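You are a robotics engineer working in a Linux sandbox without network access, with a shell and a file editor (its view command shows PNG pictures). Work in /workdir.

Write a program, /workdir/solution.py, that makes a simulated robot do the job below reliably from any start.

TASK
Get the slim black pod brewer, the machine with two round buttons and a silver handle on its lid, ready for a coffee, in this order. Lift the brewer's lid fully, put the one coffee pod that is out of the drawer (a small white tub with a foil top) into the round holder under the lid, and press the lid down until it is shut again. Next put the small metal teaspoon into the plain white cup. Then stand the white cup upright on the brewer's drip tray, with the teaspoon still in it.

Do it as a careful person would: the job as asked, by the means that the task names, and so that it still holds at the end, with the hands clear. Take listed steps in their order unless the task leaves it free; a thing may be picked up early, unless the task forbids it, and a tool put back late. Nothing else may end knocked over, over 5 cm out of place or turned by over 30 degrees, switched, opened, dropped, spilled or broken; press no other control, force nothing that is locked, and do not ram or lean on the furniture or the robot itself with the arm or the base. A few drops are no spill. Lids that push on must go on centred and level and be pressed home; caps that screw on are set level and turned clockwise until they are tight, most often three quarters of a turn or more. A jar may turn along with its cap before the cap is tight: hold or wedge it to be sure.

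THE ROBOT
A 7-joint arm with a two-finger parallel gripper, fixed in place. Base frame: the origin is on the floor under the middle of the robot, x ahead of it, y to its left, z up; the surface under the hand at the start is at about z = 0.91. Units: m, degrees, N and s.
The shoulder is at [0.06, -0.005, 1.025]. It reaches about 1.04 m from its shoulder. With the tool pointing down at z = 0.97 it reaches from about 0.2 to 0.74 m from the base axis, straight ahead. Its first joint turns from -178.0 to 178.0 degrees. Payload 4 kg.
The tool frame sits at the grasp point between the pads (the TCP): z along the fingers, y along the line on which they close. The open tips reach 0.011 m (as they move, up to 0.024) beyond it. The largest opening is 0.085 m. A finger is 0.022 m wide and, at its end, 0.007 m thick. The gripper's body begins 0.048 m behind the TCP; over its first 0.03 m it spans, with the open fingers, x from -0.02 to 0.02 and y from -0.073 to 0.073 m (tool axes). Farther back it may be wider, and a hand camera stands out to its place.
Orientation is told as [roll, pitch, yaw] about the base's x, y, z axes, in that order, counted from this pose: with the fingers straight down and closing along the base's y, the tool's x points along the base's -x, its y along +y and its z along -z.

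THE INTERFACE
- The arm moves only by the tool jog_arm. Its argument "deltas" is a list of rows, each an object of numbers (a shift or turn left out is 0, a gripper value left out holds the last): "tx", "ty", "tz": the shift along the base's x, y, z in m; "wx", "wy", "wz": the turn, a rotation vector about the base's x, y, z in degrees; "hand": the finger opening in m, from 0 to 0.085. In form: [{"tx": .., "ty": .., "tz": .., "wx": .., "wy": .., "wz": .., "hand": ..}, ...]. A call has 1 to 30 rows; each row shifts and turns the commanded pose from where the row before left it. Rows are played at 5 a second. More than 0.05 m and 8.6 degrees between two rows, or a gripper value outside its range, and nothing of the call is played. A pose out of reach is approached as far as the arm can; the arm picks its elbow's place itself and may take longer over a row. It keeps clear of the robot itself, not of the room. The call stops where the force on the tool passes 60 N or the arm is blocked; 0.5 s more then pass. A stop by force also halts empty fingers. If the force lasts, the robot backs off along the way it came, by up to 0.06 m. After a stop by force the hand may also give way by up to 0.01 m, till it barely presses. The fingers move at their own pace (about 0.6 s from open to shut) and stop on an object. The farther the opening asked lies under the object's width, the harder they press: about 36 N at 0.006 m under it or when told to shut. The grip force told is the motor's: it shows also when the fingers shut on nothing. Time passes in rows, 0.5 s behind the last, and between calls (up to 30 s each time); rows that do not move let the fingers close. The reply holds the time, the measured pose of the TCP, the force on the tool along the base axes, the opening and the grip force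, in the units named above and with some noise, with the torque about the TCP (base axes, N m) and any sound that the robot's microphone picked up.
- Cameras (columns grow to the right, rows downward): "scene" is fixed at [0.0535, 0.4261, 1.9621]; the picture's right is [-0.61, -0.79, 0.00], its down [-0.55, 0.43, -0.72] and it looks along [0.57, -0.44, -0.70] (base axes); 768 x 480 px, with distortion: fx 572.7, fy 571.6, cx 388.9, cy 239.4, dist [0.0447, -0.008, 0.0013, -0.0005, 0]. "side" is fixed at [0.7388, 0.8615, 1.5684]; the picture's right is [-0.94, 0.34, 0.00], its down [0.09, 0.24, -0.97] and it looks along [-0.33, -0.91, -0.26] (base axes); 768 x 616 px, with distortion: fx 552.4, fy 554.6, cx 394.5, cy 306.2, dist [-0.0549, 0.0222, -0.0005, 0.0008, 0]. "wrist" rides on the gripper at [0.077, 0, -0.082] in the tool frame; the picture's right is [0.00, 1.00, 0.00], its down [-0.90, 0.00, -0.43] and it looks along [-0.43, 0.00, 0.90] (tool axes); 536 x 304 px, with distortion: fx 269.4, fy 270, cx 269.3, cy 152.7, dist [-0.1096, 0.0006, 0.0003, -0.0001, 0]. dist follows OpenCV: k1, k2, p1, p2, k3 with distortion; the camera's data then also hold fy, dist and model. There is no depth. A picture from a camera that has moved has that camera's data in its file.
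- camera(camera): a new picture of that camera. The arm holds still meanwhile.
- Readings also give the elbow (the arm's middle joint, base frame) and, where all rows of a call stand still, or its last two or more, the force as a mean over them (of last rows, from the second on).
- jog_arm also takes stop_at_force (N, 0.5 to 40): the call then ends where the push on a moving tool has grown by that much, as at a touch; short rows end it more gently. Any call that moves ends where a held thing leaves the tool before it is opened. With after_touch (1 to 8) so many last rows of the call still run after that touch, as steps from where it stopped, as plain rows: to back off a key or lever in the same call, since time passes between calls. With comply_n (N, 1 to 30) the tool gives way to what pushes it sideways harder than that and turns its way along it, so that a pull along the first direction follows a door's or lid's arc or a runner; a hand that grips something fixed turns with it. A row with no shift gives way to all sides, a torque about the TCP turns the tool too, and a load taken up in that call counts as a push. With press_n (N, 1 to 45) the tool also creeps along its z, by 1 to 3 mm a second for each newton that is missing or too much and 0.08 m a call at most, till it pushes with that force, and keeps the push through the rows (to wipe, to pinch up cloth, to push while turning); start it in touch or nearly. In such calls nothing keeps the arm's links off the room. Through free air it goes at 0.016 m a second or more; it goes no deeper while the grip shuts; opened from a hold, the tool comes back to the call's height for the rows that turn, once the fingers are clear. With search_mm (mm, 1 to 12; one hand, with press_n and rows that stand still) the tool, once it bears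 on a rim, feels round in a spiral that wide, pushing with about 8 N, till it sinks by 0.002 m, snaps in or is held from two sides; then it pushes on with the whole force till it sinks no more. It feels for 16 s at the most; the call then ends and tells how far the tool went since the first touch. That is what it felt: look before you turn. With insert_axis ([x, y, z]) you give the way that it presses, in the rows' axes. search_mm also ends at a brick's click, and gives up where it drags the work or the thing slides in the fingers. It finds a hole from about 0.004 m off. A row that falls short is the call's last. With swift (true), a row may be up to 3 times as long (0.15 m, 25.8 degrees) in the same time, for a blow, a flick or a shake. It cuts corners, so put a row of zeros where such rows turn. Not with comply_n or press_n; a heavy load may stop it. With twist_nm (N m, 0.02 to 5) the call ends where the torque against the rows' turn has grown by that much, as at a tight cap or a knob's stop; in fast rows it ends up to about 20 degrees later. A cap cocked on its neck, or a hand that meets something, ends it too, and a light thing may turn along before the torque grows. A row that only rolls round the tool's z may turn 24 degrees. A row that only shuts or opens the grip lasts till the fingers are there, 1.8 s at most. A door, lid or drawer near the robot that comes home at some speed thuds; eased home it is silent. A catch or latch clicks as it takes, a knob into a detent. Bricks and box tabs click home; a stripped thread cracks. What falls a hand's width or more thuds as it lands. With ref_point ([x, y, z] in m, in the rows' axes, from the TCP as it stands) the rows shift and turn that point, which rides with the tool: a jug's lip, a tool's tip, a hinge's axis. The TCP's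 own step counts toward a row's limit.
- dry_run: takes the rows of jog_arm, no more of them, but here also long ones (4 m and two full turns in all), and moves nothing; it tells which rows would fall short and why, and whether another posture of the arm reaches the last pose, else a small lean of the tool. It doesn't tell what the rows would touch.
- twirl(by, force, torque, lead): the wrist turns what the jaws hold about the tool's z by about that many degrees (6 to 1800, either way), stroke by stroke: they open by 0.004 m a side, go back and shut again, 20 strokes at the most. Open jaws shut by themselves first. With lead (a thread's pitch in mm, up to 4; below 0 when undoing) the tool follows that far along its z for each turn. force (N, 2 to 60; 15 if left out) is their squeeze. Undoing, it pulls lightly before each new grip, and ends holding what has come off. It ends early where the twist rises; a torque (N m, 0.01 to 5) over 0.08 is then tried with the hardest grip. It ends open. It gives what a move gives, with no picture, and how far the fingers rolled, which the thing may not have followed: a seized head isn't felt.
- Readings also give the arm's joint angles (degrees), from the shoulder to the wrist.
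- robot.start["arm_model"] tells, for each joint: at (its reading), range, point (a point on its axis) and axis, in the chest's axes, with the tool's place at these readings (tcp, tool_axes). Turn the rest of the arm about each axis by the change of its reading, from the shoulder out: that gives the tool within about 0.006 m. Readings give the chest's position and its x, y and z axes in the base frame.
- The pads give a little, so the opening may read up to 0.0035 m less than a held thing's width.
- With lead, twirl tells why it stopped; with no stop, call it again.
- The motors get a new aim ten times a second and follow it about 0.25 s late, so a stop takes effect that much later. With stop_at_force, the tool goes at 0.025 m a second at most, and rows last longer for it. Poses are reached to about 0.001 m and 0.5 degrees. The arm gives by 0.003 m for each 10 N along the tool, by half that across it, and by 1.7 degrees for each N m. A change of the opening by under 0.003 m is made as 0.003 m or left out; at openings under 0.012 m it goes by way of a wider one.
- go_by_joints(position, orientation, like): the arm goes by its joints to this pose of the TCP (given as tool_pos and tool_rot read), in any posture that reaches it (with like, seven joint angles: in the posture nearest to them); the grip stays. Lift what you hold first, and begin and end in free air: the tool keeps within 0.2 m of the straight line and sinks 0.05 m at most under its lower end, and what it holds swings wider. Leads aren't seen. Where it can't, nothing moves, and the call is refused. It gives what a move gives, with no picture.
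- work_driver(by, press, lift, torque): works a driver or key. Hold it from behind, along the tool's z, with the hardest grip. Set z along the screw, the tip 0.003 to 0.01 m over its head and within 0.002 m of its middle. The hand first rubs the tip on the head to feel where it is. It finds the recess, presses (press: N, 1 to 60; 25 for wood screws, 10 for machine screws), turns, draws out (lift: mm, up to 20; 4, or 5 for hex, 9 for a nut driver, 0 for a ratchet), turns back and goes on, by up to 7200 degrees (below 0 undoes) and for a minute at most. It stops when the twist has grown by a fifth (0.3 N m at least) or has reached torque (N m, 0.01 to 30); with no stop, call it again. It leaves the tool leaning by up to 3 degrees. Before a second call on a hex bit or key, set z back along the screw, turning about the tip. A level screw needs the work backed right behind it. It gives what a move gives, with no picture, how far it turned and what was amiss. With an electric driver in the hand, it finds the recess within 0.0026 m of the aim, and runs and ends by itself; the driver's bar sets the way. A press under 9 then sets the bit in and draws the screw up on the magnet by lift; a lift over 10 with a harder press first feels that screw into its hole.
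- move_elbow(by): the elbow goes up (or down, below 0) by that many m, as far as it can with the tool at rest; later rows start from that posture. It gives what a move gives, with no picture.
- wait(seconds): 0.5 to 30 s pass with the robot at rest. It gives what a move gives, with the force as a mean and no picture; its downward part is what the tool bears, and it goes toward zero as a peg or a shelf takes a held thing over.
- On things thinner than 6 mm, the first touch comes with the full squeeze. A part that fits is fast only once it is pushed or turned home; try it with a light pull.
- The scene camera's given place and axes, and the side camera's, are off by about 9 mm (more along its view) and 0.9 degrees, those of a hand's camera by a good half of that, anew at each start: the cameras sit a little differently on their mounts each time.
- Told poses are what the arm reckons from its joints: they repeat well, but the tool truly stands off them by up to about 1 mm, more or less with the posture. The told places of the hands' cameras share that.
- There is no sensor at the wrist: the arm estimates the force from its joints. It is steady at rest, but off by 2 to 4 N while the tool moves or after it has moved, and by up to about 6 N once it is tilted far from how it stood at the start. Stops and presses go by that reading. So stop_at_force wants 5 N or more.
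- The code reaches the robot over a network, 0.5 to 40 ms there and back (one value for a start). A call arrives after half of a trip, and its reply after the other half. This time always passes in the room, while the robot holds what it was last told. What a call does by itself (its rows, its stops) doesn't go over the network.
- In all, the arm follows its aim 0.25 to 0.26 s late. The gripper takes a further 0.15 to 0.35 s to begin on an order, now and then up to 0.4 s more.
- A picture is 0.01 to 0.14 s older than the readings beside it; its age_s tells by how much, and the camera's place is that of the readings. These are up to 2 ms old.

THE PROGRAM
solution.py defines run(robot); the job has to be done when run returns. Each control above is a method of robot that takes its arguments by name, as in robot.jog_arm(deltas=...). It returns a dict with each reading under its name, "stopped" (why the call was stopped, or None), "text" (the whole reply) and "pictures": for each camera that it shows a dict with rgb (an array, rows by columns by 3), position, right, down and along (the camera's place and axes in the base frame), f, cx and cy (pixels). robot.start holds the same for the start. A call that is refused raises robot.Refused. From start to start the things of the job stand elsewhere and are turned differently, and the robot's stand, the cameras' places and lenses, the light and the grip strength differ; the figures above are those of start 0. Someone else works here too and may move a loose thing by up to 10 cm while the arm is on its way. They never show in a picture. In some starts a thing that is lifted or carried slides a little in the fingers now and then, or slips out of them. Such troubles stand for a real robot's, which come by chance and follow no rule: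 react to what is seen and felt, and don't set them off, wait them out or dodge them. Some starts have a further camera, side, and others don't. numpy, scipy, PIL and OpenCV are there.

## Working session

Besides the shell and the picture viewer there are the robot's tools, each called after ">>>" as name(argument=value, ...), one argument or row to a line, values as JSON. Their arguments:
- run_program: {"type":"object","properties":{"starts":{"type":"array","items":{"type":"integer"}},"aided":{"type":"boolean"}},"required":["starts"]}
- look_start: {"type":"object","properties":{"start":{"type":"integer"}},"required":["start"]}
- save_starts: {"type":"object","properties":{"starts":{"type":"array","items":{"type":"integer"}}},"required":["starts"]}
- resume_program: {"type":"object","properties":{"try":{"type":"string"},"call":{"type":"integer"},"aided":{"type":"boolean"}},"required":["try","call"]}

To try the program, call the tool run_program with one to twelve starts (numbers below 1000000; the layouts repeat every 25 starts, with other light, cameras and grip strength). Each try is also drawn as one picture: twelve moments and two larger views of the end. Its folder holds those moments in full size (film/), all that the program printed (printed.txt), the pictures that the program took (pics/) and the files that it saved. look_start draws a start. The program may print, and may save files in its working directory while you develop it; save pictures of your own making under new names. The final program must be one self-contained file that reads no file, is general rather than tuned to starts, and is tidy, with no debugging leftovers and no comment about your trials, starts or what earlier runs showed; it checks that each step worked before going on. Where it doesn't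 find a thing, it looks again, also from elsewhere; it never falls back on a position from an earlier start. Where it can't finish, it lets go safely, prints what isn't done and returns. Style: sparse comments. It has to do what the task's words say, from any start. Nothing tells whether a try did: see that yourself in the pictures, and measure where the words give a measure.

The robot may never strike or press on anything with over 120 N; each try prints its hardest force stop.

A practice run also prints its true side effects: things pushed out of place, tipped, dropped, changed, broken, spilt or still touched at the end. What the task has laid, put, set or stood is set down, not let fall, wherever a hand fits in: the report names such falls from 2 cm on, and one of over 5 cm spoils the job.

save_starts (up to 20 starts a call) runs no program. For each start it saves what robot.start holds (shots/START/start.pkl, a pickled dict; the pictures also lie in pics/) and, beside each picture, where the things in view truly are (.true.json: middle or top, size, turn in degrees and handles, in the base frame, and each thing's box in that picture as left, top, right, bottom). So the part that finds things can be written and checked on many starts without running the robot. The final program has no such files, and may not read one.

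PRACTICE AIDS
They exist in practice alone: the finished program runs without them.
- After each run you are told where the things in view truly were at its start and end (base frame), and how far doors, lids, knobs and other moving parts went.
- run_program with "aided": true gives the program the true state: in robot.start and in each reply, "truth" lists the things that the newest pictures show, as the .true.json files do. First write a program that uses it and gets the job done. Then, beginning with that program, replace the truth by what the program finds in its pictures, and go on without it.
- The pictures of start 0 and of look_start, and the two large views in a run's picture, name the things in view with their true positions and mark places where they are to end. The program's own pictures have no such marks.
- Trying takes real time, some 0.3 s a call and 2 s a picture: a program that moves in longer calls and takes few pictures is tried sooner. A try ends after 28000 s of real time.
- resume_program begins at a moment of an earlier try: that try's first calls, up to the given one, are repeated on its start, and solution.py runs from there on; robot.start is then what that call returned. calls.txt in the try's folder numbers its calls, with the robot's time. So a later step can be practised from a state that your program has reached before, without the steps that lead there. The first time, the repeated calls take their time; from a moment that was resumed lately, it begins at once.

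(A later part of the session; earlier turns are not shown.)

>>> run_program(
  starts=[0,2,3,4,5,7],
  aided=true,
)

```text
start 0: the program ran to its end; ended at 121 s after 89 calls; force stops 0; side effects: none; picture: runs/009_start0/film.png
truly, at the start (base frame, m): brewer lid middle [0.642, 0.171, 1.272], turned to 0.0 degrees (shut 0.0, open 80.0); dark roast pod middle [0.615, 0.198, 1.043], turned 135.0 degrees; teaspoon middle [0.573, 0.049, 1.007], turned 135.0 degrees; coffee cup middle [0.481, 0.141, 1.053], turned 135.0 degrees; brewer's drip tray top [0.631, 0.182, 1.022], turned 135.0 degrees; dishwasher tablet middle [0.468, -0.154, 0.922], turned 135.0 degrees; dishwasher tablet middle [0.511, -0.197, 0.922], turned 135.0 degrees; dishwasher tablet middle [0.437, -0.185, 0.922], turned 135.0 degrees; tablet tray middle [0.474, -0.191, 0.922], turned 135.0 degrees; dishwasher tablet middle [0.479, -0.228, 0.922], turned 135.0 degrees; pod stand middle [0.606, 0.118, 0.962], turned -135.0 degrees; pod brewer middle [0.679, 0.134, 1.131], turned -135.0 degrees; blue tumbler middle [0.339, -0.339, 0.992], turned 135.0 degrees; brewer tank middle [0.734, 0.079, 1.25], turned -135.0 degrees; pod drawer middle [0.564, 0.161, 0.939], slid to 0.0 (shut 0.0, open 0.25); large cup button middle [0.614, 0.168, 1.286], slid to -0.0 (shut 0.0, open 0.002)
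truly, at the end (base frame, m): brewer lid middle [0.64, 0.171, 1.272], turned to -0.0 degrees (shut 0.0, open 80.0); dark roast pod middle [0.631, 0.181, 1.229], turned 144.0 degrees; brewer top [0.631, 0.18, 1.207], turned -134.0 degrees; teaspoon middle [0.643, 0.194, 1.087], turned 130.0 degrees; coffee cup middle [0.631, 0.182, 1.069], turned 130.0 degrees; brewer's drip tray top [0.629, 0.182, 1.022], turned 136.0 degrees; pod drawer middle [0.564, 0.161, 0.939], slid to 0.0 (shut 0.0, open 0.25); pod stand middle [0.606, 0.118, 0.962], turned -135.0 degrees; pod brewer middle [0.678, 0.135, 1.131], turned -134.0 degrees; small cup button middle [0.643, 0.2, 1.286], slid to -0.0 (shut 0.0, open 0.002); large cup button middle [0.612, 0.168, 1.286], slid to -0.0 (shut 0.0, open 0.002); ice button middle [0.773, 0.337, 1.18], slid to -0.0 (shut 0.0, open 0.002); sealed water jug middle [0.684, 0.49, 1.047], turned -135.0 degrees; brewer tank middle [0.735, 0.082, 1.25], turned -133.0 degrees; ice maker middle [0.849, 0.262, 1.072], turned -135.0 degrees; ice maker lid middle [0.846, 0.264, 1.241], turned to -0.0 degrees (shut 0.0, open 85.0)
truly, parts that move: brewer lid turns from 0 (shut) to 80 (open) degrees: 0 at the start, 0 to 80 on the way, -0 at the end; pod drawer slides from 0 (shut) to 250 (open) mm: 0 at the start, 0 to 0 on the way, 0 at the end; large cup button slides from 0 (shut) to 2 (open) mm: -0 at the start, -0 to -0 on the way, -0 at the end; small cup button slides from 0 (shut) to 2 (open) mm: -0 at the start, -0 to -0 on the way, -0 at the end; ice button slides from 0 (shut) to 2 (open) mm: -0 at the start, -0 to -0 on the way, -0 at the end; ice maker lid turns from 0 (shut) to 85 (open) degrees: -0 at the start, -0 to -0 on the way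, -0 at the end
.    0.011]
in 96.6 [0.146 0.121 0.118] w 0.01 35.5 q [ -13.    8.    5.  140. -109.   68.  -31.]   lid -0.0
       teaspoon [0.146 0.117 0.071] -1 63 in tool [ 0.045 -0.     0.012]
release 97.7 [0.146 0.121 0.118] w 0.0248 0.2 q [ -13.    8.    5.  140. -109.   68.  -31.]   lid -0.0
       teaspoon [0.149 0.113 0.066] 2 65 in tool [0.05  0.003 0.016]
       coffee cup [0.147 0.132 0.048] -1 0 in tool [0.07  0.    0.001]
away 100.3 [0.146 0.182 0.217] w 0.0248 0.0 q [ -29.   -7.  -20.   90.  -31.   75. -124.]   lid -0.0
swing cuplook True cost 0.69 want [  67.   21.    0.   96.   62.   99. -123.] 107.9 [0.216 0.131 0.166] w 0.0853 0.0 q [  66.   21.   -1.   96.   62.  100. -123.]   lid -0.0
       teaspoon [0.15  0.103 0.066] -6 64 in tool [-0.071 -0.03   0.096]
       coffee cup [0.15  0.12  0.048] -6 0 in tool [-0.088 -0.013  0.102]
precup 109.2 [0.222 0.119 0.077] w 0.0853 0.1 q [  70.   38.    2.  104.   67.  100. -145.]   lid -0.0
cup 110.8 [0.153 0.12  0.07 ] w 0.0853 0.1 q [  64.   36.    4.  109.   73.   92. -146.]   lid -0.0
grip 111.9 [0.153 0.12  0.07 ] w 0.0725 17.1 q [  64.   36.    4.  109.   73.   92. -147.]   lid -0.0
carry 112.8 [0.153 0.12  0.096] w 0.0725 17.3 q [  64.   33.    4.  109.   74.   93. -142.]   lid -0.0
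       teaspoon [0.15  0.103 0.092] -5 64 in tool [-0.004 -0.017  0.003]
       coffee cup [0.15  0.12  0.074] -6 0 in tool [-0.022  0.     0.005]
carry 114.7 [ 0.159 -0.003  0.097] w 0.0725 16.9 q [  62.   45.    6.   83.   75.   94. -128.]   lid -0.0
       teaspoon [ 0.155 -0.02   0.092] -6 64 in tool [-0.005 -0.017  0.004]
       coffee cup [ 0.156 -0.003  0.074] -6 1 in tool [-0.023 -0.     0.006]
carry 116.2 [ 0.069 -0.     0.095] w 0.0725 17.1 q [  54.   44.    8.   86.   80.   85. -129.]   lid -0.0
       teaspoon [ 0.065 -0.017  0.091] -6 64 in tool [-0.004 -0.017  0.004]
       coffee cup [ 0.066 -0.     0.073] -6 1 in tool [-0.022 -0.     0.005]
touch 118.3 [ 0.07  -0.001  0.087] w 0.0725 17.6 q [  54.   45.    8.   86.   80.   85. -130.] stopped in row 8: the force on the tool changed by as much as was asked; the commanded pose now lies on the ro  lid -0.0
       teaspoon [ 0.066 -0.018  0.082] -6 64 in tool [-0.004 -0.017  0.004]
       coffee cup [ 0.066 -0.001  0.064] -6 0 in tool [-0.022  0.     0.005]
release 119.4 [ 0.07  -0.001  0.086] w 0.0853 0.2 q [  54.   45.    8.   86.   80.   85. -130.]   lid -0.0
away 120.7 [ 0.17  -0.003  0.096] w 0.0853 0.2 q [  63.   46.    6.   82.   74.   95. -128.]   lid -0.0

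start 2: the program ran to its end; ended at 141 s after 94 calls; force stops 0; side effects: none; picture: runs/009_start2/film.png
truly, at the start (base frame, m): brewer lid middle [0.483, 0.425, 1.272], turned to 0.0 degrees (shut 0.0, open 80.0); dark roast pod middle [0.445, 0.425, 1.043], turned -180.0 degrees; teaspoon middle [0.52, 0.29, 1.007], turned -180.0 degrees; coffee cup middle [0.39, 0.29, 1.053], turned 180.0 degrees; brewer's drip tray top [0.467, 0.425, 1.022], turned 180.0 degrees; dishwasher tablet middle [0.59, 0.072, 0.922], turned -180.0 degrees; dishwasher tablet middle [0.59, 0.028, 0.922], turned -180.0 degrees; tablet tray middle [0.62, 0.05, 0.922], turned -180.0 degrees; dishwasher tablet middle [0.65, 0.072, 0.922], turned -180.0 degrees; dishwasher tablet middle [0.65, 0.028, 0.922], turned -180.0 degrees; blue tumbler middle [0.629, -0.15, 0.992], turned 180.0 degrees; pod stand middle [0.495, 0.363, 0.962], turned -90.0 degrees; pod drawer middle [0.435, 0.362, 0.939], slid to 0.0 (shut 0.0, open 0.25); pod brewer middle [0.535, 0.425, 1.131], turned -90.0 degrees; large cup button middle [0.465, 0.403, 1.286], slid to -0.0 (shut 0.0, open 0.002); brewer tank middle [0.613, 0.425, 1.25], turned -90.0 degrees
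truly, at the end (base frame, m): brewer lid middle [0.483, 0.425, 1.272], turned to -0.0 degrees (shut 0.0, open 80.0); dark roast pod middle [0.469, 0.426, 1.229], turned -176.0 degrees; brewer top [0.47, 0.425, 1.207], turned -90.0 degrees; teaspoon middle [0.472, 0.442, 1.087], turned 174.0 degrees; coffee cup middle [0.468, 0.425, 1.069], turned 180.0 degrees; brewer's drip tray top [0.467, 0.425, 1.022], turned 180.0 degrees; pod drawer middle [0.435, 0.363, 0.939], slid to 0.0 (shut 0.0, open 0.25); pod stand middle [0.495, 0.363, 0.962], turned -90.0 degrees; pod brewer middle [0.535, 0.425, 1.131], turned -90.0 degrees; large cup button middle [0.465, 0.403, 1.286], slid to -0.0 (shut 0.0, open 0.002); small cup button middle [0.465, 0.447, 1.286], slid to -0.0 (shut 0.0, open 0.002); ice button middle [0.458, 0.635, 1.18], slid to -0.0 (shut 0.0, open 0.002); white cloth middle [0.205, 0.504, 0.921], its own corners [[0.114, 0.56, 0.921], [0.115, 0.559, 0.923], [0.308, 0.522, 0.923], [0.309, 0.523, 0.921]], 58% lying open; sealed water jug middle [0.287, 0.68, 1.047], turned -90.0 degrees; brewer tank middle [0.613, 0.425, 1.25], turned -90.0 degrees; ice maker middle [0.565, 0.635, 1.072], turned -90.0 degrees
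truly, parts that move: brewer lid turns from 0 (shut) to 80 (open) degrees: 0 at the start, 0 to 80 on the way, -0 at the end; pod drawer slides from 0 (shut) to 250 (open) mm: 0 at the start, 0 to 0 on the way, 0 at the end; large cup button slides from 0 (shut) to 2 (open) mm: -0 at the start, -0 to -0 on the way, -0 at the end; small cup button slides from 0 (shut) to 2 (open) mm: -0 at the start, -0 to -0 on the way, -0 at the end; ice button slides from 0 (shut) to 2 (open) mm: -0 at the start, -0 to -0 on the way, -0 at the end; ice maker lid turns from 0 (shut) to 85 (open) degrees: -0 at the start, -0 to -0 on the way, -0 at the end
63 in tool [ 0.045 -0.     0.012]
in 114.7 [0.145 0.123 0.117] w 0.0101 36.0 q [ -4.  19.  -4. 123. -83.  81. -39.]   lid -0.0
       teaspoon [0.145 0.119 0.072] 1 63 in tool [0.044 0.    0.012]
release 115.8 [0.145 0.124 0.117] w 0.0248 0.0 q [ -4.  19.  -4. 123. -82.  81. -39.]   lid -0.0
       teaspoon [0.141 0.117 0.066] -5 65 in tool [ 0.049 -0.004  0.015]
       coffee cup [0.145 0.134 0.048] 0 0 in tool [0.07  0.    0.002]
away 118.1 [0.144 0.184 0.216] w 0.0248 0.0 q [   5.    3.   -6.   81.  -34.   88. -103.]   lid -0.0
swing cuplook True cost 0.99 want [  29.   12.  -77.  119.   74.   98. -127.] 127.6 [0.215 0.134 0.165] w 0.0851 0.1 q [  35.   14.  -71.  117.   76.   98. -127.]   lid -0.0
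precup 128.9 [0.217 0.135 0.077] w 0.0851 0.0 q [  68.   34.  -42.  133.   81.  111. -164.]   lid -0.0
cup 130.5 [0.148 0.134 0.071] w 0.0851 0.0 q [  63.   30.  -31.  133.   93.   99. -160.]   lid -0.0
grip 131.8 [0.148 0.134 0.071] w 0.0713 17.3 q [  63.   30.  -31.  133.   93.   99. -160.]   lid -0.0
       teaspoon [0.141 0.118 0.066] -6 65 in tool [-0.005 -0.017  0.007]
       coffee cup [0.145 0.135 0.048] 0 0 in tool [-0.023  0.001  0.005]
carry 132.7 [0.148 0.133 0.097] w 0.0713 17.0 q [  62.   26.  -32.  132.   93.   98. -154.]   lid -0.0
       teaspoon [0.141 0.117 0.092] -5 65 in tool [-0.005 -0.016  0.007]
       coffee cup [0.144 0.134 0.074] 0 1 in tool [-0.023  0.     0.006]
carry 134.6 [ 0.161 -0.     0.095] w 0.0713 17.1 q [  69.   38.  -29.  108.   95.  102. -142.]   lid -0.0
       teaspoon [ 0.154 -0.017  0.091] -6 65 in tool [-0.004 -0.017  0.007]
       coffee cup [ 0.157 -0.     0.072] 0 1 in tool [-0.023 -0.     0.006]
carry 136.1 [ 0.071 -0.     0.096] w 0.0713 16.6 q [  60.   38.  -26.  106.  104.   92. -139.]   lid -0.0
       teaspoon [ 0.064 -0.017  0.09 ] -5 65 in tool [-0.005 -0.017  0.007]
       coffee cup [ 0.067 -0.     0.072] 0 0 in tool [-0.023 -0.     0.006]
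touch 138.1 [0.071 0.    0.088] w 0.0713 17.1 q [  60.   38.  -25.  106.  104.   92. -140.] stopped in row 7: the force on the tool changed by as much as was asked; the commanded pose now lies on the ro  lid -0.0
       teaspoon [ 0.063 -0.017  0.082] -6 65 in tool [-0.005 -0.017  0.008]
       coffee cup [ 0.067 -0.     0.064] 0 0 in tool [-0.023 -0.     0.006]
release 139.2 [0.071 0.    0.088] w 0.0851 0.0 q [  60.   38.  -25.  106.  104.   92. -140.]   lid -0.0
away 140.7 [ 0.171 -0.     0.096] w 0.0851 0.1 q [  71.   37.  -29.  108.   94.  102. -142.]   lid -0.0

start 3: the program ran to its end; ended at 122 s after 85 calls; force stops 0; side effects: none; picture: runs/009_start3/film.png
truly, at the start (base frame, m): brewer lid middle [0.642, 0.171, 1.272], turned to 0.0 degrees (shut 0.0, open 80.0); dark roast pod middle [0.615, 0.198, 1.043], turned 135.0 degrees; teaspoon middle [0.573, 0.049, 1.007], turned 135.0 degrees; coffee cup middle [0.481, 0.141, 1.053], turned 135.0 degrees; brewer's drip tray top [0.631, 0.182, 1.022], turned 135.0 degrees; dishwasher tablet middle [0.468, -0.154, 0.922], turned 135.0 degrees; dishwasher tablet middle [0.511, -0.197, 0.922], turned 135.0 degrees; dishwasher tablet middle [0.437, -0.185, 0.922], turned 135.0 degrees; tablet tray middle [0.474, -0.191, 0.922], turned 135.0 degrees; dishwasher tablet middle [0.479, -0.228, 0.922], turned 135.0 degrees; pod stand middle [0.606, 0.118, 0.962], turned -135.0 degrees; pod brewer middle [0.679, 0.134, 1.131], turned -135.0 degrees; blue tumbler middle [0.339, -0.339, 0.992], turned 135.0 degrees; brewer tank middle [0.734, 0.079, 1.25], turned -135.0 degrees; pod drawer middle [0.564, 0.161, 0.939], slid to 0.0 (shut 0.0, open 0.25); large cup button middle [0.614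, 0.168, 1.286], slid to -0.0 (shut 0.0, open 0.002)
truly, at the end (base frame, m): brewer lid middle [0.642, 0.171, 1.272], turned to -0.0 degrees (shut 0.0, open 80.0); dark roast pod middle [0.632, 0.18, 1.229], turned 136.0 degrees; brewer top [0.633, 0.18, 1.207], turned -135.0 degrees; teaspoon middle [0.644, 0.193, 1.087], turned 131.0 degrees; coffee cup middle [0.631, 0.182, 1.069], turned 131.0 degrees; brewer's drip tray top [0.631, 0.182, 1.022], turned 135.0 degrees; pod drawer middle [0.564, 0.161, 0.939], slid to 0.0 (shut 0.0, open 0.25); pod stand middle [0.606, 0.118, 0.962], turned -135.0 degrees; pod brewer middle [0.679, 0.134, 1.131], turned -135.0 degrees; small cup button middle [0.645, 0.199, 1.286], slid to -0.0 (shut 0.0, open 0.002); large cup button middle [0.614, 0.168, 1.286], slid to -0.0 (shut 0.0, open 0.002); ice button middle [0.773, 0.337, 1.18], slid to -0.0 (shut 0.0, open 0.002); sealed water jug middle [0.684, 0.49, 1.047], turned -135.0 degrees; brewer tank middle [0.734, 0.079, 1.25], turned -135.0 degrees; ice maker middle [0.849, 0.262, 1.072], turned -135.0 degrees; ice maker lid middle [0.846, 0.264, 1.241], turned to -0.0 degrees (shut 0.0, open 85.0)
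truly, parts that move: brewer lid turns from 0 (shut) to 80 (open) degrees: 0 at the start, 0 to 80 on the way, -0 at the end; pod drawer slides from 0 (shut) to 250 (open) mm: 0 at the start, 0 to 0 on the way, 0 at the end; large cup button slides from 0 (shut) to 2 (open) mm: -0 at the start, -0 to -0 on the way, -0 at the end; small cup button slides from 0 (shut) to 2 (open) mm: -0 at the start, -0 to -0 on the way, -0 at the end; ice button slides from 0 (shut) to 2 (open) mm: -0 at the start, -0 to -0 on the way, -0 at the end; ice maker lid turns from 0 (shut) to 85 (open) degrees: -0 at the start, -0 to -0 on the way, -0 at the end
     teaspoon [0.145 0.117 0.066] 0 65 in tool [0.049 0.    0.016]
       coffee cup [0.146 0.134 0.048] 0 0 in tool [0.069 0.001 0.001]
away 101.1 [0.145 0.185 0.216] w 0.0248 0.0 q [ -25.   -7.  -17.   91.  -30.   75. -125.]   lid -0.0
swing cuplook True cost 0.68 want [  67.   21.    0.   96.   62.   99. -123.] 108.5 [0.215 0.135 0.165] w 0.0853 0.1 q [  67.   21.   -1.   96.   62.  100. -123.]   lid -0.0
       teaspoon [0.146 0.107 0.066] -4 64 in tool [-0.069 -0.028  0.099]
       coffee cup [0.147 0.124 0.048] -4 0 in tool [-0.087 -0.011  0.104]
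precup 109.9 [0.22  0.125 0.077] w 0.0853 0.0 q [  71.   38.    2.  105.   67.  100. -145.]   lid -0.0
cup 111.5 [0.15  0.124 0.071] w 0.0853 0.0 q [  64.   36.    5.  110.   73.   92. -146.]   lid -0.0
grip 112.6 [0.15  0.124 0.071] w 0.0721 17.0 q [  64.   36.    5.  110.   73.   92. -146.]   lid -0.0
       teaspoon [0.146 0.107 0.066] -4 64 in tool [-0.005 -0.017  0.004]
       coffee cup [0.148 0.124 0.048] -3 0 in tool [-0.023  0.     0.005]
carry 113.6 [0.15  0.126 0.096] w 0.0721 17.2 q [  64.   33.    5.  109.   73.   93. -143.]   lid -0.0
       teaspoon [0.145 0.108 0.091] -4 64 in tool [-0.005 -0.017  0.005]
       coffee cup [0.146 0.125 0.073] -3 0 in tool [-0.023 -0.     0.005]
carry 115.5 [0.161 0.    0.097] w 0.0721 17.1 q [  62.   45.    6.   83.   75.   94. -128.]   lid -0.0
       teaspoon [ 0.156 -0.016  0.092] -4 64 in tool [-0.005 -0.017  0.005]
       coffee cup [0.157 0.    0.074] -3 1 in tool [-0.023 -0.     0.006]
carry 117.2 [ 0.072 -0.     0.095] w 0.0721 17.2 q [  54.   44.    9.   86.   80.   85. -129.]   lid -0.0
       teaspoon [ 0.067 -0.018  0.09 ] -4 64 in tool [-0.005 -0.018  0.005]
       coffee cup [ 0.069 -0.001  0.072] -3 0 in tool [-0.023 -0.001  0.005]
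       teaspoon [ 0.066 -0.017  0.09 ] -4 64 in tool [-0.004 -0.017  0.006]
touch 119.2 [ 0.071 -0.     0.087] w 0.0721 17.0 q [  54.   45.    9.   86.   80.   85. -130.] stopped in row 7: the force on the tool changed by as much as was asked; the commanded pose now lies on the ro  lid -0.0
       teaspoon [ 0.066 -0.017  0.082] -4 64 in tool [-0.005 -0.017  0.005]
       coffee cup [0.068 0.    0.064] -3 0 in tool [-0.023  0.     0.005]
release 120.3 [ 0.071 -0.     0.087] w 0.0853 0.0 q [  54.   45.    9.   86.   80.   85. -130.]   lid -0.0
       coffee cup [0.068 0.    0.064] -4 0 in tool [-0.023  0.     0.005]
away 121.7 [ 0.171 -0.     0.095] w 0.0853 0.1 q [  63.   45.    6.   82.   74.   94. -128.]   lid -0.0

start 4: the program ran to its end; ended at 122 s after 85 calls; force stops 0; side effects: none; picture: runs/009_start4/film.png
truly, at the start (base frame, m): brewer lid middle [0.571, 0.1, 1.272], turned to 0.0 degrees (shut 0.0, open 80.0); dark roast pod middle [0.544, 0.127, 1.043], turned 135.0 degrees; teaspoon middle [0.502, -0.021, 1.007], turned 135.0 degrees; coffee cup middle [0.41, 0.071, 1.053], turned 135.0 degrees; brewer's drip tray top [0.56, 0.112, 1.022], turned 135.0 degrees; pod brewer middle [0.608, 0.064, 1.131], turned -135.0 degrees; dishwasher tablet middle [0.397, -0.225, 0.922], turned 135.0 degrees; pod stand middle [0.536, 0.048, 0.962], turned -135.0 degrees; dishwasher tablet middle [0.44, -0.267, 0.922], turned 135.0 degrees; tablet tray middle [0.403, -0.262, 0.922], turned 135.0 degrees; brewer tank middle [0.663, 0.008, 1.25], turned -135.0 degrees; dishwasher tablet middle [0.366, -0.256, 0.922], turned 135.0 degrees; dishwasher tablet middle [0.409, -0.298, 0.922], turned 135.0 degrees; large cup button middle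 [0.543, 0.098, 1.286], slid to -0.0 (shut 0.0, open 0.002); pod drawer middle [0.493, 0.09, 0.939], slid to 0.0 (shut 0.0, open 0.25); coffee pod box middle [0.727, -0.122, 1.332], turned -135.0 degrees
truly, at the end (base frame, m): brewer lid middle [0.571, 0.1, 1.272], turned to -0.0 degrees (shut 0.0, open 80.0); dark roast pod middle [0.561, 0.11, 1.229], turned 139.0 degrees; brewer top [0.562, 0.11, 1.207], turned -135.0 degrees; teaspoon middle [0.572, 0.124, 1.087], turned 135.0 degrees; coffee cup middle [0.56, 0.112, 1.069], turned 135.0 degrees; brewer's drip tray top [0.56, 0.112, 1.022], turned 135.0 degrees; pod drawer middle [0.493, 0.09, 0.939], slid to 0.0 (shut 0.0, open 0.25); pod stand middle [0.536, 0.048, 0.962], turned -135.0 degrees; pod brewer middle [0.608, 0.064, 1.131], turned -135.0 degrees; small cup button middle [0.574, 0.129, 1.286], slid to -0.0 (shut 0.0, open 0.002); large cup button middle [0.543, 0.098, 1.286], slid to -0.0 (shut 0.0, open 0.002); ice button middle [0.702, 0.267, 1.18], slid to -0.0 (shut 0.0, open 0.002); sealed water jug middle [0.613, 0.419, 1.047], turned -135.0 degrees; brewer tank middle [0.663, 0.009, 1.25], turned -135.0 degrees; ice maker middle [0.778, 0.191, 1.072], turned -135.0 degrees; ice maker lid middle [0.776, 0.193, 1.241], turned to -0.0 degrees (shut 0.0, open 85.0)
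truly, parts that move: brewer lid turns from 0 (shut) to 80 (open) degrees: 0 at the start, 0 to 80 on the way, -0 at the end; large cup button slides from 0 (shut) to 2 (open) mm: -0 at the start, -0 to -0 on the way, -0 at the end; pod drawer slides from 0 (shut) to 250 (open) mm: 0 at the start, 0 to 0 on the way, 0 at the end; small cup button slides from 0 (shut) to 2 (open) mm: -0 at the start, -0 to -0 on the way, -0 at the end; ice button slides from 0 (shut) to 2 (open) mm: -0 at the start, -0 to -0 on the way, -0 at the end; ice maker lid turns from 0 (shut) to 85 (open) degrees: -0 at the start, -0 to -0 on the way, -0 at the end
 0.163] 0 63 in tool [ 0.045 -0.     0.011]
in 97.4 [0.145 0.123 0.118] w 0.0099 22.2 q [-26.   4.  18. 144. -85.  82. -32.]   lid -0.0
       teaspoon [0.145 0.12  0.072] 0 62 in tool [ 0.045 -0.     0.012]
release 98.5 [0.145 0.123 0.118] w 0.0252 0.1 q [-26.   4.  18. 144. -85.  82. -32.]   lid -0.0
       teaspoon [0.145 0.117 0.066] 0 65 in tool [ 0.05  -0.     0.015]
away 100.9 [0.146 0.185 0.215] w 0.0252 0.1 q [ -34.  -14.   -6.   97.  -35.   87. -108.]   lid -0.0
swing cuplook True cost 1.61 want [  29.   15.  -55.  112.   61.  114. -137.] 108.6 [0.215 0.135 0.166] w 0.0853 0.1 q [  33.   16.  -50.  110.   62.  114. -137.]   lid -0.0
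precup 110.0 [0.217 0.136 0.077] w 0.0853 0.0 q [  56.   33.  -27.  123.   61.  111. -165.]   lid -0.0
cup 111.5 [0.148 0.134 0.07 ] w 0.0853 0.0 q [  57.   30.  -12.  129.   69.   98. -161.]   lid -0.0
grip 112.6 [0.148 0.134 0.07 ] w 0.0712 5.6 q [  57.   30.  -12.  129.   69.   98. -161.]   lid -0.0
       coffee cup [0.144 0.134 0.048] 0 0 in tool [-0.022 -0.     0.006]
carry 113.5 [0.148 0.135 0.097] w 0.0712 4.8 q [  56.   25.  -12.  128.   70.  100. -156.]   lid -0.0
       teaspoon [0.145 0.117 0.093] 1 65 in tool [-0.004 -0.018  0.004]
       coffee cup [0.145 0.135 0.075] 1 0 in tool [-0.022  0.     0.005]
carry 115.4 [0.161 0.    0.096] w 0.0712 5.2 q [  55.   36.   -9.  103.   77.  102. -142.]   lid -0.0
       teaspoon [ 0.158 -0.018  0.092] 0 65 in tool [-0.004 -0.018  0.004]
       coffee cup [0.157 0.    0.074] 0 0 in tool [-0.022 -0.     0.006]
carry 116.9 [0.071 0.    0.095] w 0.0712 5.0 q [  46.   34.   -6.  107.   85.   92. -142.]   lid -0.0
       teaspoon [ 0.067 -0.018  0.091] 1 65 in tool [-0.003 -0.018  0.004]
       coffee cup [ 0.068 -0.     0.072] 1 0 in tool [-0.022 -0.     0.005]
touch 118.9 [0.071 0.001 0.085] w 0.0707 5.3 q [  46.   36.   -5.  107.   85.   92. -144.] stopped in row 7: the force on the tool changed by as much as was asked; the commanded pose now lies on the ro  lid -0.0
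       teaspoon [ 0.067 -0.018  0.083] 0 65 in tool [-0.002 -0.018  0.004]
       coffee cup [0.067 0.001 0.064] 0 0 in tool [-0.021  0.     0.005]
release 120.2 [ 0.071 -0.     0.086] w 0.0853 0.1 q [  46.   36.   -5.  107.   85.   92. -143.]   lid -0.0
       teaspoon [ 0.068 -0.017  0.082] 0 65 in tool [-0.003 -0.017  0.004]
       coffee cup [ 0.068 -0.     0.064] 0 0 in tool [-0.021  0.     0.005]
away 121.7 [ 0.171 -0.     0.096] w 0.0853 0.0 q [  56.   36.   -9.  103.   76.  102. -142.]   lid -0.0

start 5: the program ran to its end; ended at 41 s after 29 calls; force stops 0; side effects: none; picture: runs/009_start5/film.png
truly, at the start (base frame, m): brewer lid middle [0.483, 0.425, 1.272], turned to 0.0 degrees (shut 0.0, open 80.0); dark roast pod middle [0.445, 0.425, 1.043], turned -180.0 degrees; teaspoon middle [0.52, 0.29, 1.007], turned -180.0 degrees; coffee cup middle [0.39, 0.29, 1.053], turned 180.0 degrees; brewer's drip tray top [0.467, 0.425, 1.022], turned 180.0 degrees; dishwasher tablet middle [0.59, 0.072, 0.922], turned -180.0 degrees; dishwasher tablet middle [0.59, 0.028, 0.922], turned -180.0 degrees; tablet tray middle [0.62, 0.05, 0.922], turned -180.0 degrees; dishwasher tablet middle [0.65, 0.072, 0.922], turned -180.0 degrees; dishwasher tablet middle [0.65, 0.028, 0.922], turned -180.0 degrees; blue tumbler middle [0.629, -0.15, 0.992], turned 180.0 degrees; pod stand middle [0.495, 0.363, 0.962], turned -90.0 degrees; pod drawer middle [0.435, 0.362, 0.939], slid to 0.0 (shut 0.0, open 0.25); pod brewer middle [0.535, 0.425, 1.131], turned -90.0 degrees; large cup button middle [0.465, 0.403, 1.286], slid to -0.0 (shut 0.0, open 0.002); brewer tank middle [0.613, 0.425, 1.25], turned -90.0 degrees
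truly, at the end (base frame, m): brewer lid middle [0.513, 0.425, 1.342], turned to 80.0 degrees (shut 0.0, open 80.0); dark roast pod middle [0.37, 0.421, 1.027], turned -175.0 degrees; teaspoon middle [0.52, 0.29, 1.007], turned 180.0 degrees; coffee cup middle [0.39, 0.29, 1.053], turned 180.0 degrees; brewer's drip tray top [0.467, 0.425, 1.022], turned 180.0 degrees; large cup button middle [0.525, 0.403, 1.362], slid to -0.0 (shut 0.0, open 0.002); small cup button middle [0.525, 0.447, 1.362], slid to -0.0 (shut 0.0, open 0.002); pod brewer middle [0.535, 0.425, 1.131], turned -90.0 degrees; ice button middle [0.458, 0.635, 1.18], slid to -0.0 (shut 0.0, open 0.002); brewer tank middle [0.613, 0.425, 1.25], turned -90.0 degrees; ice maker lid middle [0.562, 0.635, 1.241], turned to -0.0 degrees (shut 0.0, open 85.0); pod stand middle [0.495, 0.363, 0.962], turned -90.0 degrees; pod drawer middle [0.435, 0.362, 0.939], slid to 0.0 (shut 0.0, open 0.25); sealed water jug middle [0.287, 0.68, 1.047], turned -90.0 degrees; ice maker middle [0.565, 0.635, 1.072], turned -90.0 degrees; ice maker reservoir middle [0.61, 0.68, 1.154], turned -90.0 degrees
truly, parts that move: brewer lid turns from 0 (shut) to 80 (open) degrees: 0 at the start, 0 to 80 on the way, 80 at the end; pod drawer slides from 0 (shut) to 250 (open) mm: 0 at the start, 0 to 0 on the way, 0 at the end; large cup button slides from 0 (shut) to 2 (open) mm: -0 at the start, -0 to -0 on the way, -0 at the end; small cup button slides from 0 (shut) to 2 (open) mm: -0 at the start, -0 to -0 on the way, -0 at the end; ice button slides from 0 (shut) to 2 (open) mm: -0 at the start, -0 to -0 on the way, -0 at the end; ice maker lid turns from 0 (shut) to 85 (open) degrees: -0 at the start, -0 to -0 on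 the way, -0 at the end
       dark roast pod [ 0.09  -0.     0.038] 0 0 in tool [0.044 0.339 0.087]
       teaspoon [0.015 0.135 0.002] 0 0 in tool [-0.03   0.204  0.123]
       coffee cup [0.145 0.135 0.048] 0 0 in tool [0.099 0.204 0.077]
       pod brewer ((0.535, 0.425, 1.131), -90.0, 0)
start [0.046 0.339 0.125]
out 1.4 [0.12  0.39  0.205] w 0.0851 0.0 q [-42.  16. -69.  68.  16. 106. 159.]   lid 0.0
swing look True cost 1.24 want [ 20.   9. -81.  87.  74.  87. -87.] 18.2 [0.2  0.02 0.31] w 0.0851 0.0 q [ 28.  12. -75.  85.  76.  88. -87.]   lid 0.0
look2 21.4 [0.2  0.04 0.25] w 0.0 22.8 q [  40.   16.  -66.  107.   92.   97. -115.]   lid 0.0
under 22.5 [0.158 0.006 0.233] w 0.0 22.5 q [  41.   24.  -60.  114.  110.   97. -124.]   lid 0.0
lift 27.3 [0.071 0.006 0.406] w 0.0 22.8 q [ 22.  13. -63.  89. 103.  70. -95.]   lid 0.0
       dark roast pod [ 0.09  -0.     0.038] 0 0 in tool [-0.368 -0.01  -0.017]
       teaspoon [0.015 0.135 0.002] 0 0 in tool [-0.404  0.14   0.021]
back 29.4 [0.168 0.021 0.33 ] w 0.0851 0.0 q [ 33.  15. -69.  79.  79.  92. -85.]   lid 80.0
swing podlook True cost 0.61 want [  72.   26.  -32.  111.   87.   96. -136.] 33.5 [0.211 0.01  0.12 ] w 0.0851 0.0 q [  72.   27.  -32.  111.   87.   96. -136.]   lid 80.0
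prepod 34.6 [0.156 0.006 0.079] w 0.0704 0.0 q [  67.   32.  -28.  113.   94.   90. -140.]   lid 80.0
pod 36.1 [0.096 0.001 0.066] w 0.0704 0.0 q [  61.   34.  -25.  111.  100.   84. -140.]   lid 80.0
grip 37.2 [0.098 0.    0.066] w 0.0416 18.0 q [  61.   34.  -26.  111.  100.   84. -140.]   lid 80.0
       dark roast pod [ 0.09  -0.     0.038] 0 0 in tool [-0.026  0.     0.014]
carry 38.0 [0.097 0.001 0.079] w 0.0416 17.4 q [  61.   32.  -26.  111.  100.   83. -138.]   lid 80.0
       dark roast pod [ 0.089 -0.     0.051] 0 0 in tool [-0.025 -0.     0.014]
carry 39.3 [0.181 0.008 0.096] w 0.0416 18.1 q [  70.   30.  -29.  112.   91.   92. -139.]   lid 80.0
       dark roast pod [0.172 0.007 0.067] 0 1 in tool [-0.026 -0.     0.014]
carry 40.7 [0.176 0.004 0.224] w 0.0368 0.0 q [  67.   18.  -31.  100.   87.   90. -115.] stopped in row 6: the held thing left the tool; the commanded pose is now the measured one thud lid 80.0
       dark roast pod [0.165 0.004 0.022] 5 0 in tool [-0.195  0.001  0.053]

start 7: the program ran to its end; ended at 121 s after 85 calls; force stops 0; side effects: none; picture: runs/009_start7/film.png
truly, at the start (base frame, m): brewer lid middle [0.571, 0.1, 1.272], turned to 0.0 degrees (shut 0.0, open 80.0); dark roast pod middle [0.544, 0.127, 1.043], turned 135.0 degrees; teaspoon middle [0.502, -0.021, 1.007], turned 135.0 degrees; coffee cup middle [0.41, 0.071, 1.053], turned 135.0 degrees; brewer's drip tray top [0.56, 0.112, 1.022], turned 135.0 degrees; pod brewer middle [0.608, 0.064, 1.131], turned -135.0 degrees; dishwasher tablet middle [0.397, -0.225, 0.922], turned 135.0 degrees; pod stand middle [0.536, 0.048, 0.962], turned -135.0 degrees; dishwasher tablet middle [0.44, -0.267, 0.922], turned 135.0 degrees; tablet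 tray middle [0.403, -0.262, 0.922], turned 135.0 degrees; brewer tank middle [0.663, 0.008, 1.25], turned -135.0 degrees; dishwasher tablet middle [0.366, -0.256, 0.922], turned 135.0 degrees; dishwasher tablet middle [0.409, -0.298, 0.922], turned 135.0 degrees; large cup button middle [0.543, 0.098, 1.286], slid to -0.0 (shut 0.0, open 0.002); pod drawer middle [0.493, 0.09, 0.939], slid to 0.0 (shut 0.0, open 0.25); coffee pod box middle [0.727, -0.122, 1.332], turned -135.0 degrees
truly, at the end (base frame, m): brewer lid middle [0.571, 0.101, 1.272], turned to -0.0 degrees (shut 0.0, open 80.0); dark roast pod middle [0.561, 0.109, 1.229], turned 143.0 degrees; brewer top [0.562, 0.11, 1.207], turned -135.0 degrees; teaspoon middle [0.574, 0.126, 1.088], turned 135.0 degrees; coffee cup middle [0.56, 0.112, 1.069], turned 135.0 degrees; brewer's drip tray top [0.56, 0.112, 1.022], turned 135.0 degrees; pod drawer middle [0.493, 0.09, 0.939], slid to 0.0 (shut 0.0, open 0.25); pod stand middle [0.536, 0.048, 0.962], turned -135.0 degrees; pod brewer middle [0.608, 0.064, 1.131], turned -135.0 degrees; large cup button middle [0.543, 0.098, 1.286], slid to -0.0 (shut 0.0, open 0.002); small cup button middle [0.574, 0.129, 1.286], slid to -0.0 (shut 0.0, open 0.002); ice button middle [0.702, 0.267, 1.18], slid to -0.0 (shut 0.0, open 0.002); sealed water jug middle [0.613, 0.419, 1.047], turned -135.0 degrees; brewer tank middle [0.663, 0.009, 1.25], turned -135.0 degrees; ice maker middle [0.778, 0.191, 1.072], turned -135.0 degrees; ice maker lid middle [0.776, 0.193, 1.241], turned to -0.0 degrees (shut 0.0, open 85.0)
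truly, parts that move: brewer lid turns from 0 (shut) to 80 (open) degrees: 0 at the start, 0 to 80 on the way, -0 at the end; large cup button slides from 0 (shut) to 2 (open) mm: -0 at the start, -0 to -0 on the way, -0 at the end; pod drawer slides from 0 (shut) to 250 (open) mm: 0 at the start, 0 to 0 on the way, 0 at the end; small cup button slides from 0 (shut) to 2 (open) mm: -0 at the start, -0 to -0 on the way, -0 at the end; ice button slides from 0 (shut) to 2 (open) mm: -0 at the start, -0 to -0 on the way, -0 at the end; ice maker lid turns from 0 (shut) to 85 (open) degrees: -0 at the start, -0 to -0 on the way, -0 at the end
18. 133. -80.  81. -58.]   lid -0.0
       teaspoon [0.145 0.129 0.163] 0 66 in tool [0.045 0.    0.013]
in 96.6 [0.145 0.123 0.117] w 0.0099 31.4 q [-26.   4.  19. 144. -85.  82. -32.]   lid -0.0
       teaspoon [0.145 0.118 0.071] 0 65 in tool [ 0.045 -0.     0.013]
release 97.7 [0.145 0.123 0.117] w 0.0248 0.1 q [-26.   4.  19. 144. -85.  82. -32.]   lid -0.0
       teaspoon [0.146 0.116 0.067] 1 66 in tool [0.048 0.    0.016]
away 100.1 [0.145 0.186 0.216] w 0.0248 0.0 q [ -35.  -14.   -6.   96.  -35.   87. -108.]   lid -0.0
swing cuplook True cost 1.61 want [  29.   15.  -54.  112.   61.  114. -137.] 107.6 [0.215 0.135 0.165] w 0.0851 0.1 q [  33.   16.  -49.  110.   61.  113. -137.]   lid -0.0
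precup 109.0 [0.218 0.136 0.077] w 0.0851 0.1 q [  57.   33.  -27.  123.   61.  112. -165.]   lid -0.0
cup 110.5 [0.148 0.135 0.07 ] w 0.0851 0.0 q [  57.   29.  -12.  129.   70.   98. -161.]   lid -0.0
grip 111.8 [0.148 0.135 0.07 ] w 0.0712 18.1 q [  57.   29.  -12.  129.   70.   98. -161.]   lid -0.0
       teaspoon [0.144 0.116 0.067] -1 67 in tool [-0.003 -0.019  0.004]
carry 112.8 [0.148 0.135 0.098] w 0.0712 18.1 q [  56.   25.  -12.  128.   70.  100. -156.]   lid -0.0
       teaspoon [0.144 0.116 0.094] -1 67 in tool [-0.003 -0.019  0.004]
       coffee cup [0.145 0.135 0.075] 0 0 in tool [-0.022  0.     0.005]
carry 114.7 [ 0.161 -0.     0.096] w 0.0712 17.8 q [  55.   36.   -9.  103.   77.  102. -142.]   lid -0.0
       teaspoon [ 0.157 -0.02   0.093] -1 67 in tool [-0.003 -0.019  0.004]
       coffee cup [0.157 0.    0.073] 0 0 in tool [-0.023  0.     0.005]
carry 116.2 [0.071 0.001 0.095] w 0.0712 17.2 q [  46.   35.   -6.  107.   85.   92. -142.]   lid -0.0
       teaspoon [ 0.068 -0.018  0.092] -1 67 in tool [-0.003 -0.019  0.004]
       coffee cup [ 0.068 -0.     0.072] 0 0 in tool [-0.023 -0.001  0.005]
touch 118.1 [ 0.071 -0.     0.087] w 0.0712 17.9 q [  46.   36.   -5.  107.   85.   92. -143.] stopped in row 7: the force on the tool changed by as much as was asked; the commanded pose now lies on the ro  lid -0.0
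       teaspoon [ 0.068 -0.02   0.083] -1 67 in tool [-0.003 -0.02   0.004]
       coffee cup [ 0.068 -0.     0.064] 0 0 in tool [-0.022  0.     0.005]
release 119.2 [ 0.071 -0.     0.087] w 0.0851 0.1 q [  46.   36.   -5.  107.   85.   92. -143.]   lid -0.0
       teaspoon [ 0.068 -0.02   0.083] 0 67 in tool [-0.003 -0.02   0.003]
away 120.5 [ 0.171 -0.     0.095] w 0.0851 0.0 q [  57.   37.   -9.  103.   76.  102. -142.]   lid -0.0
```

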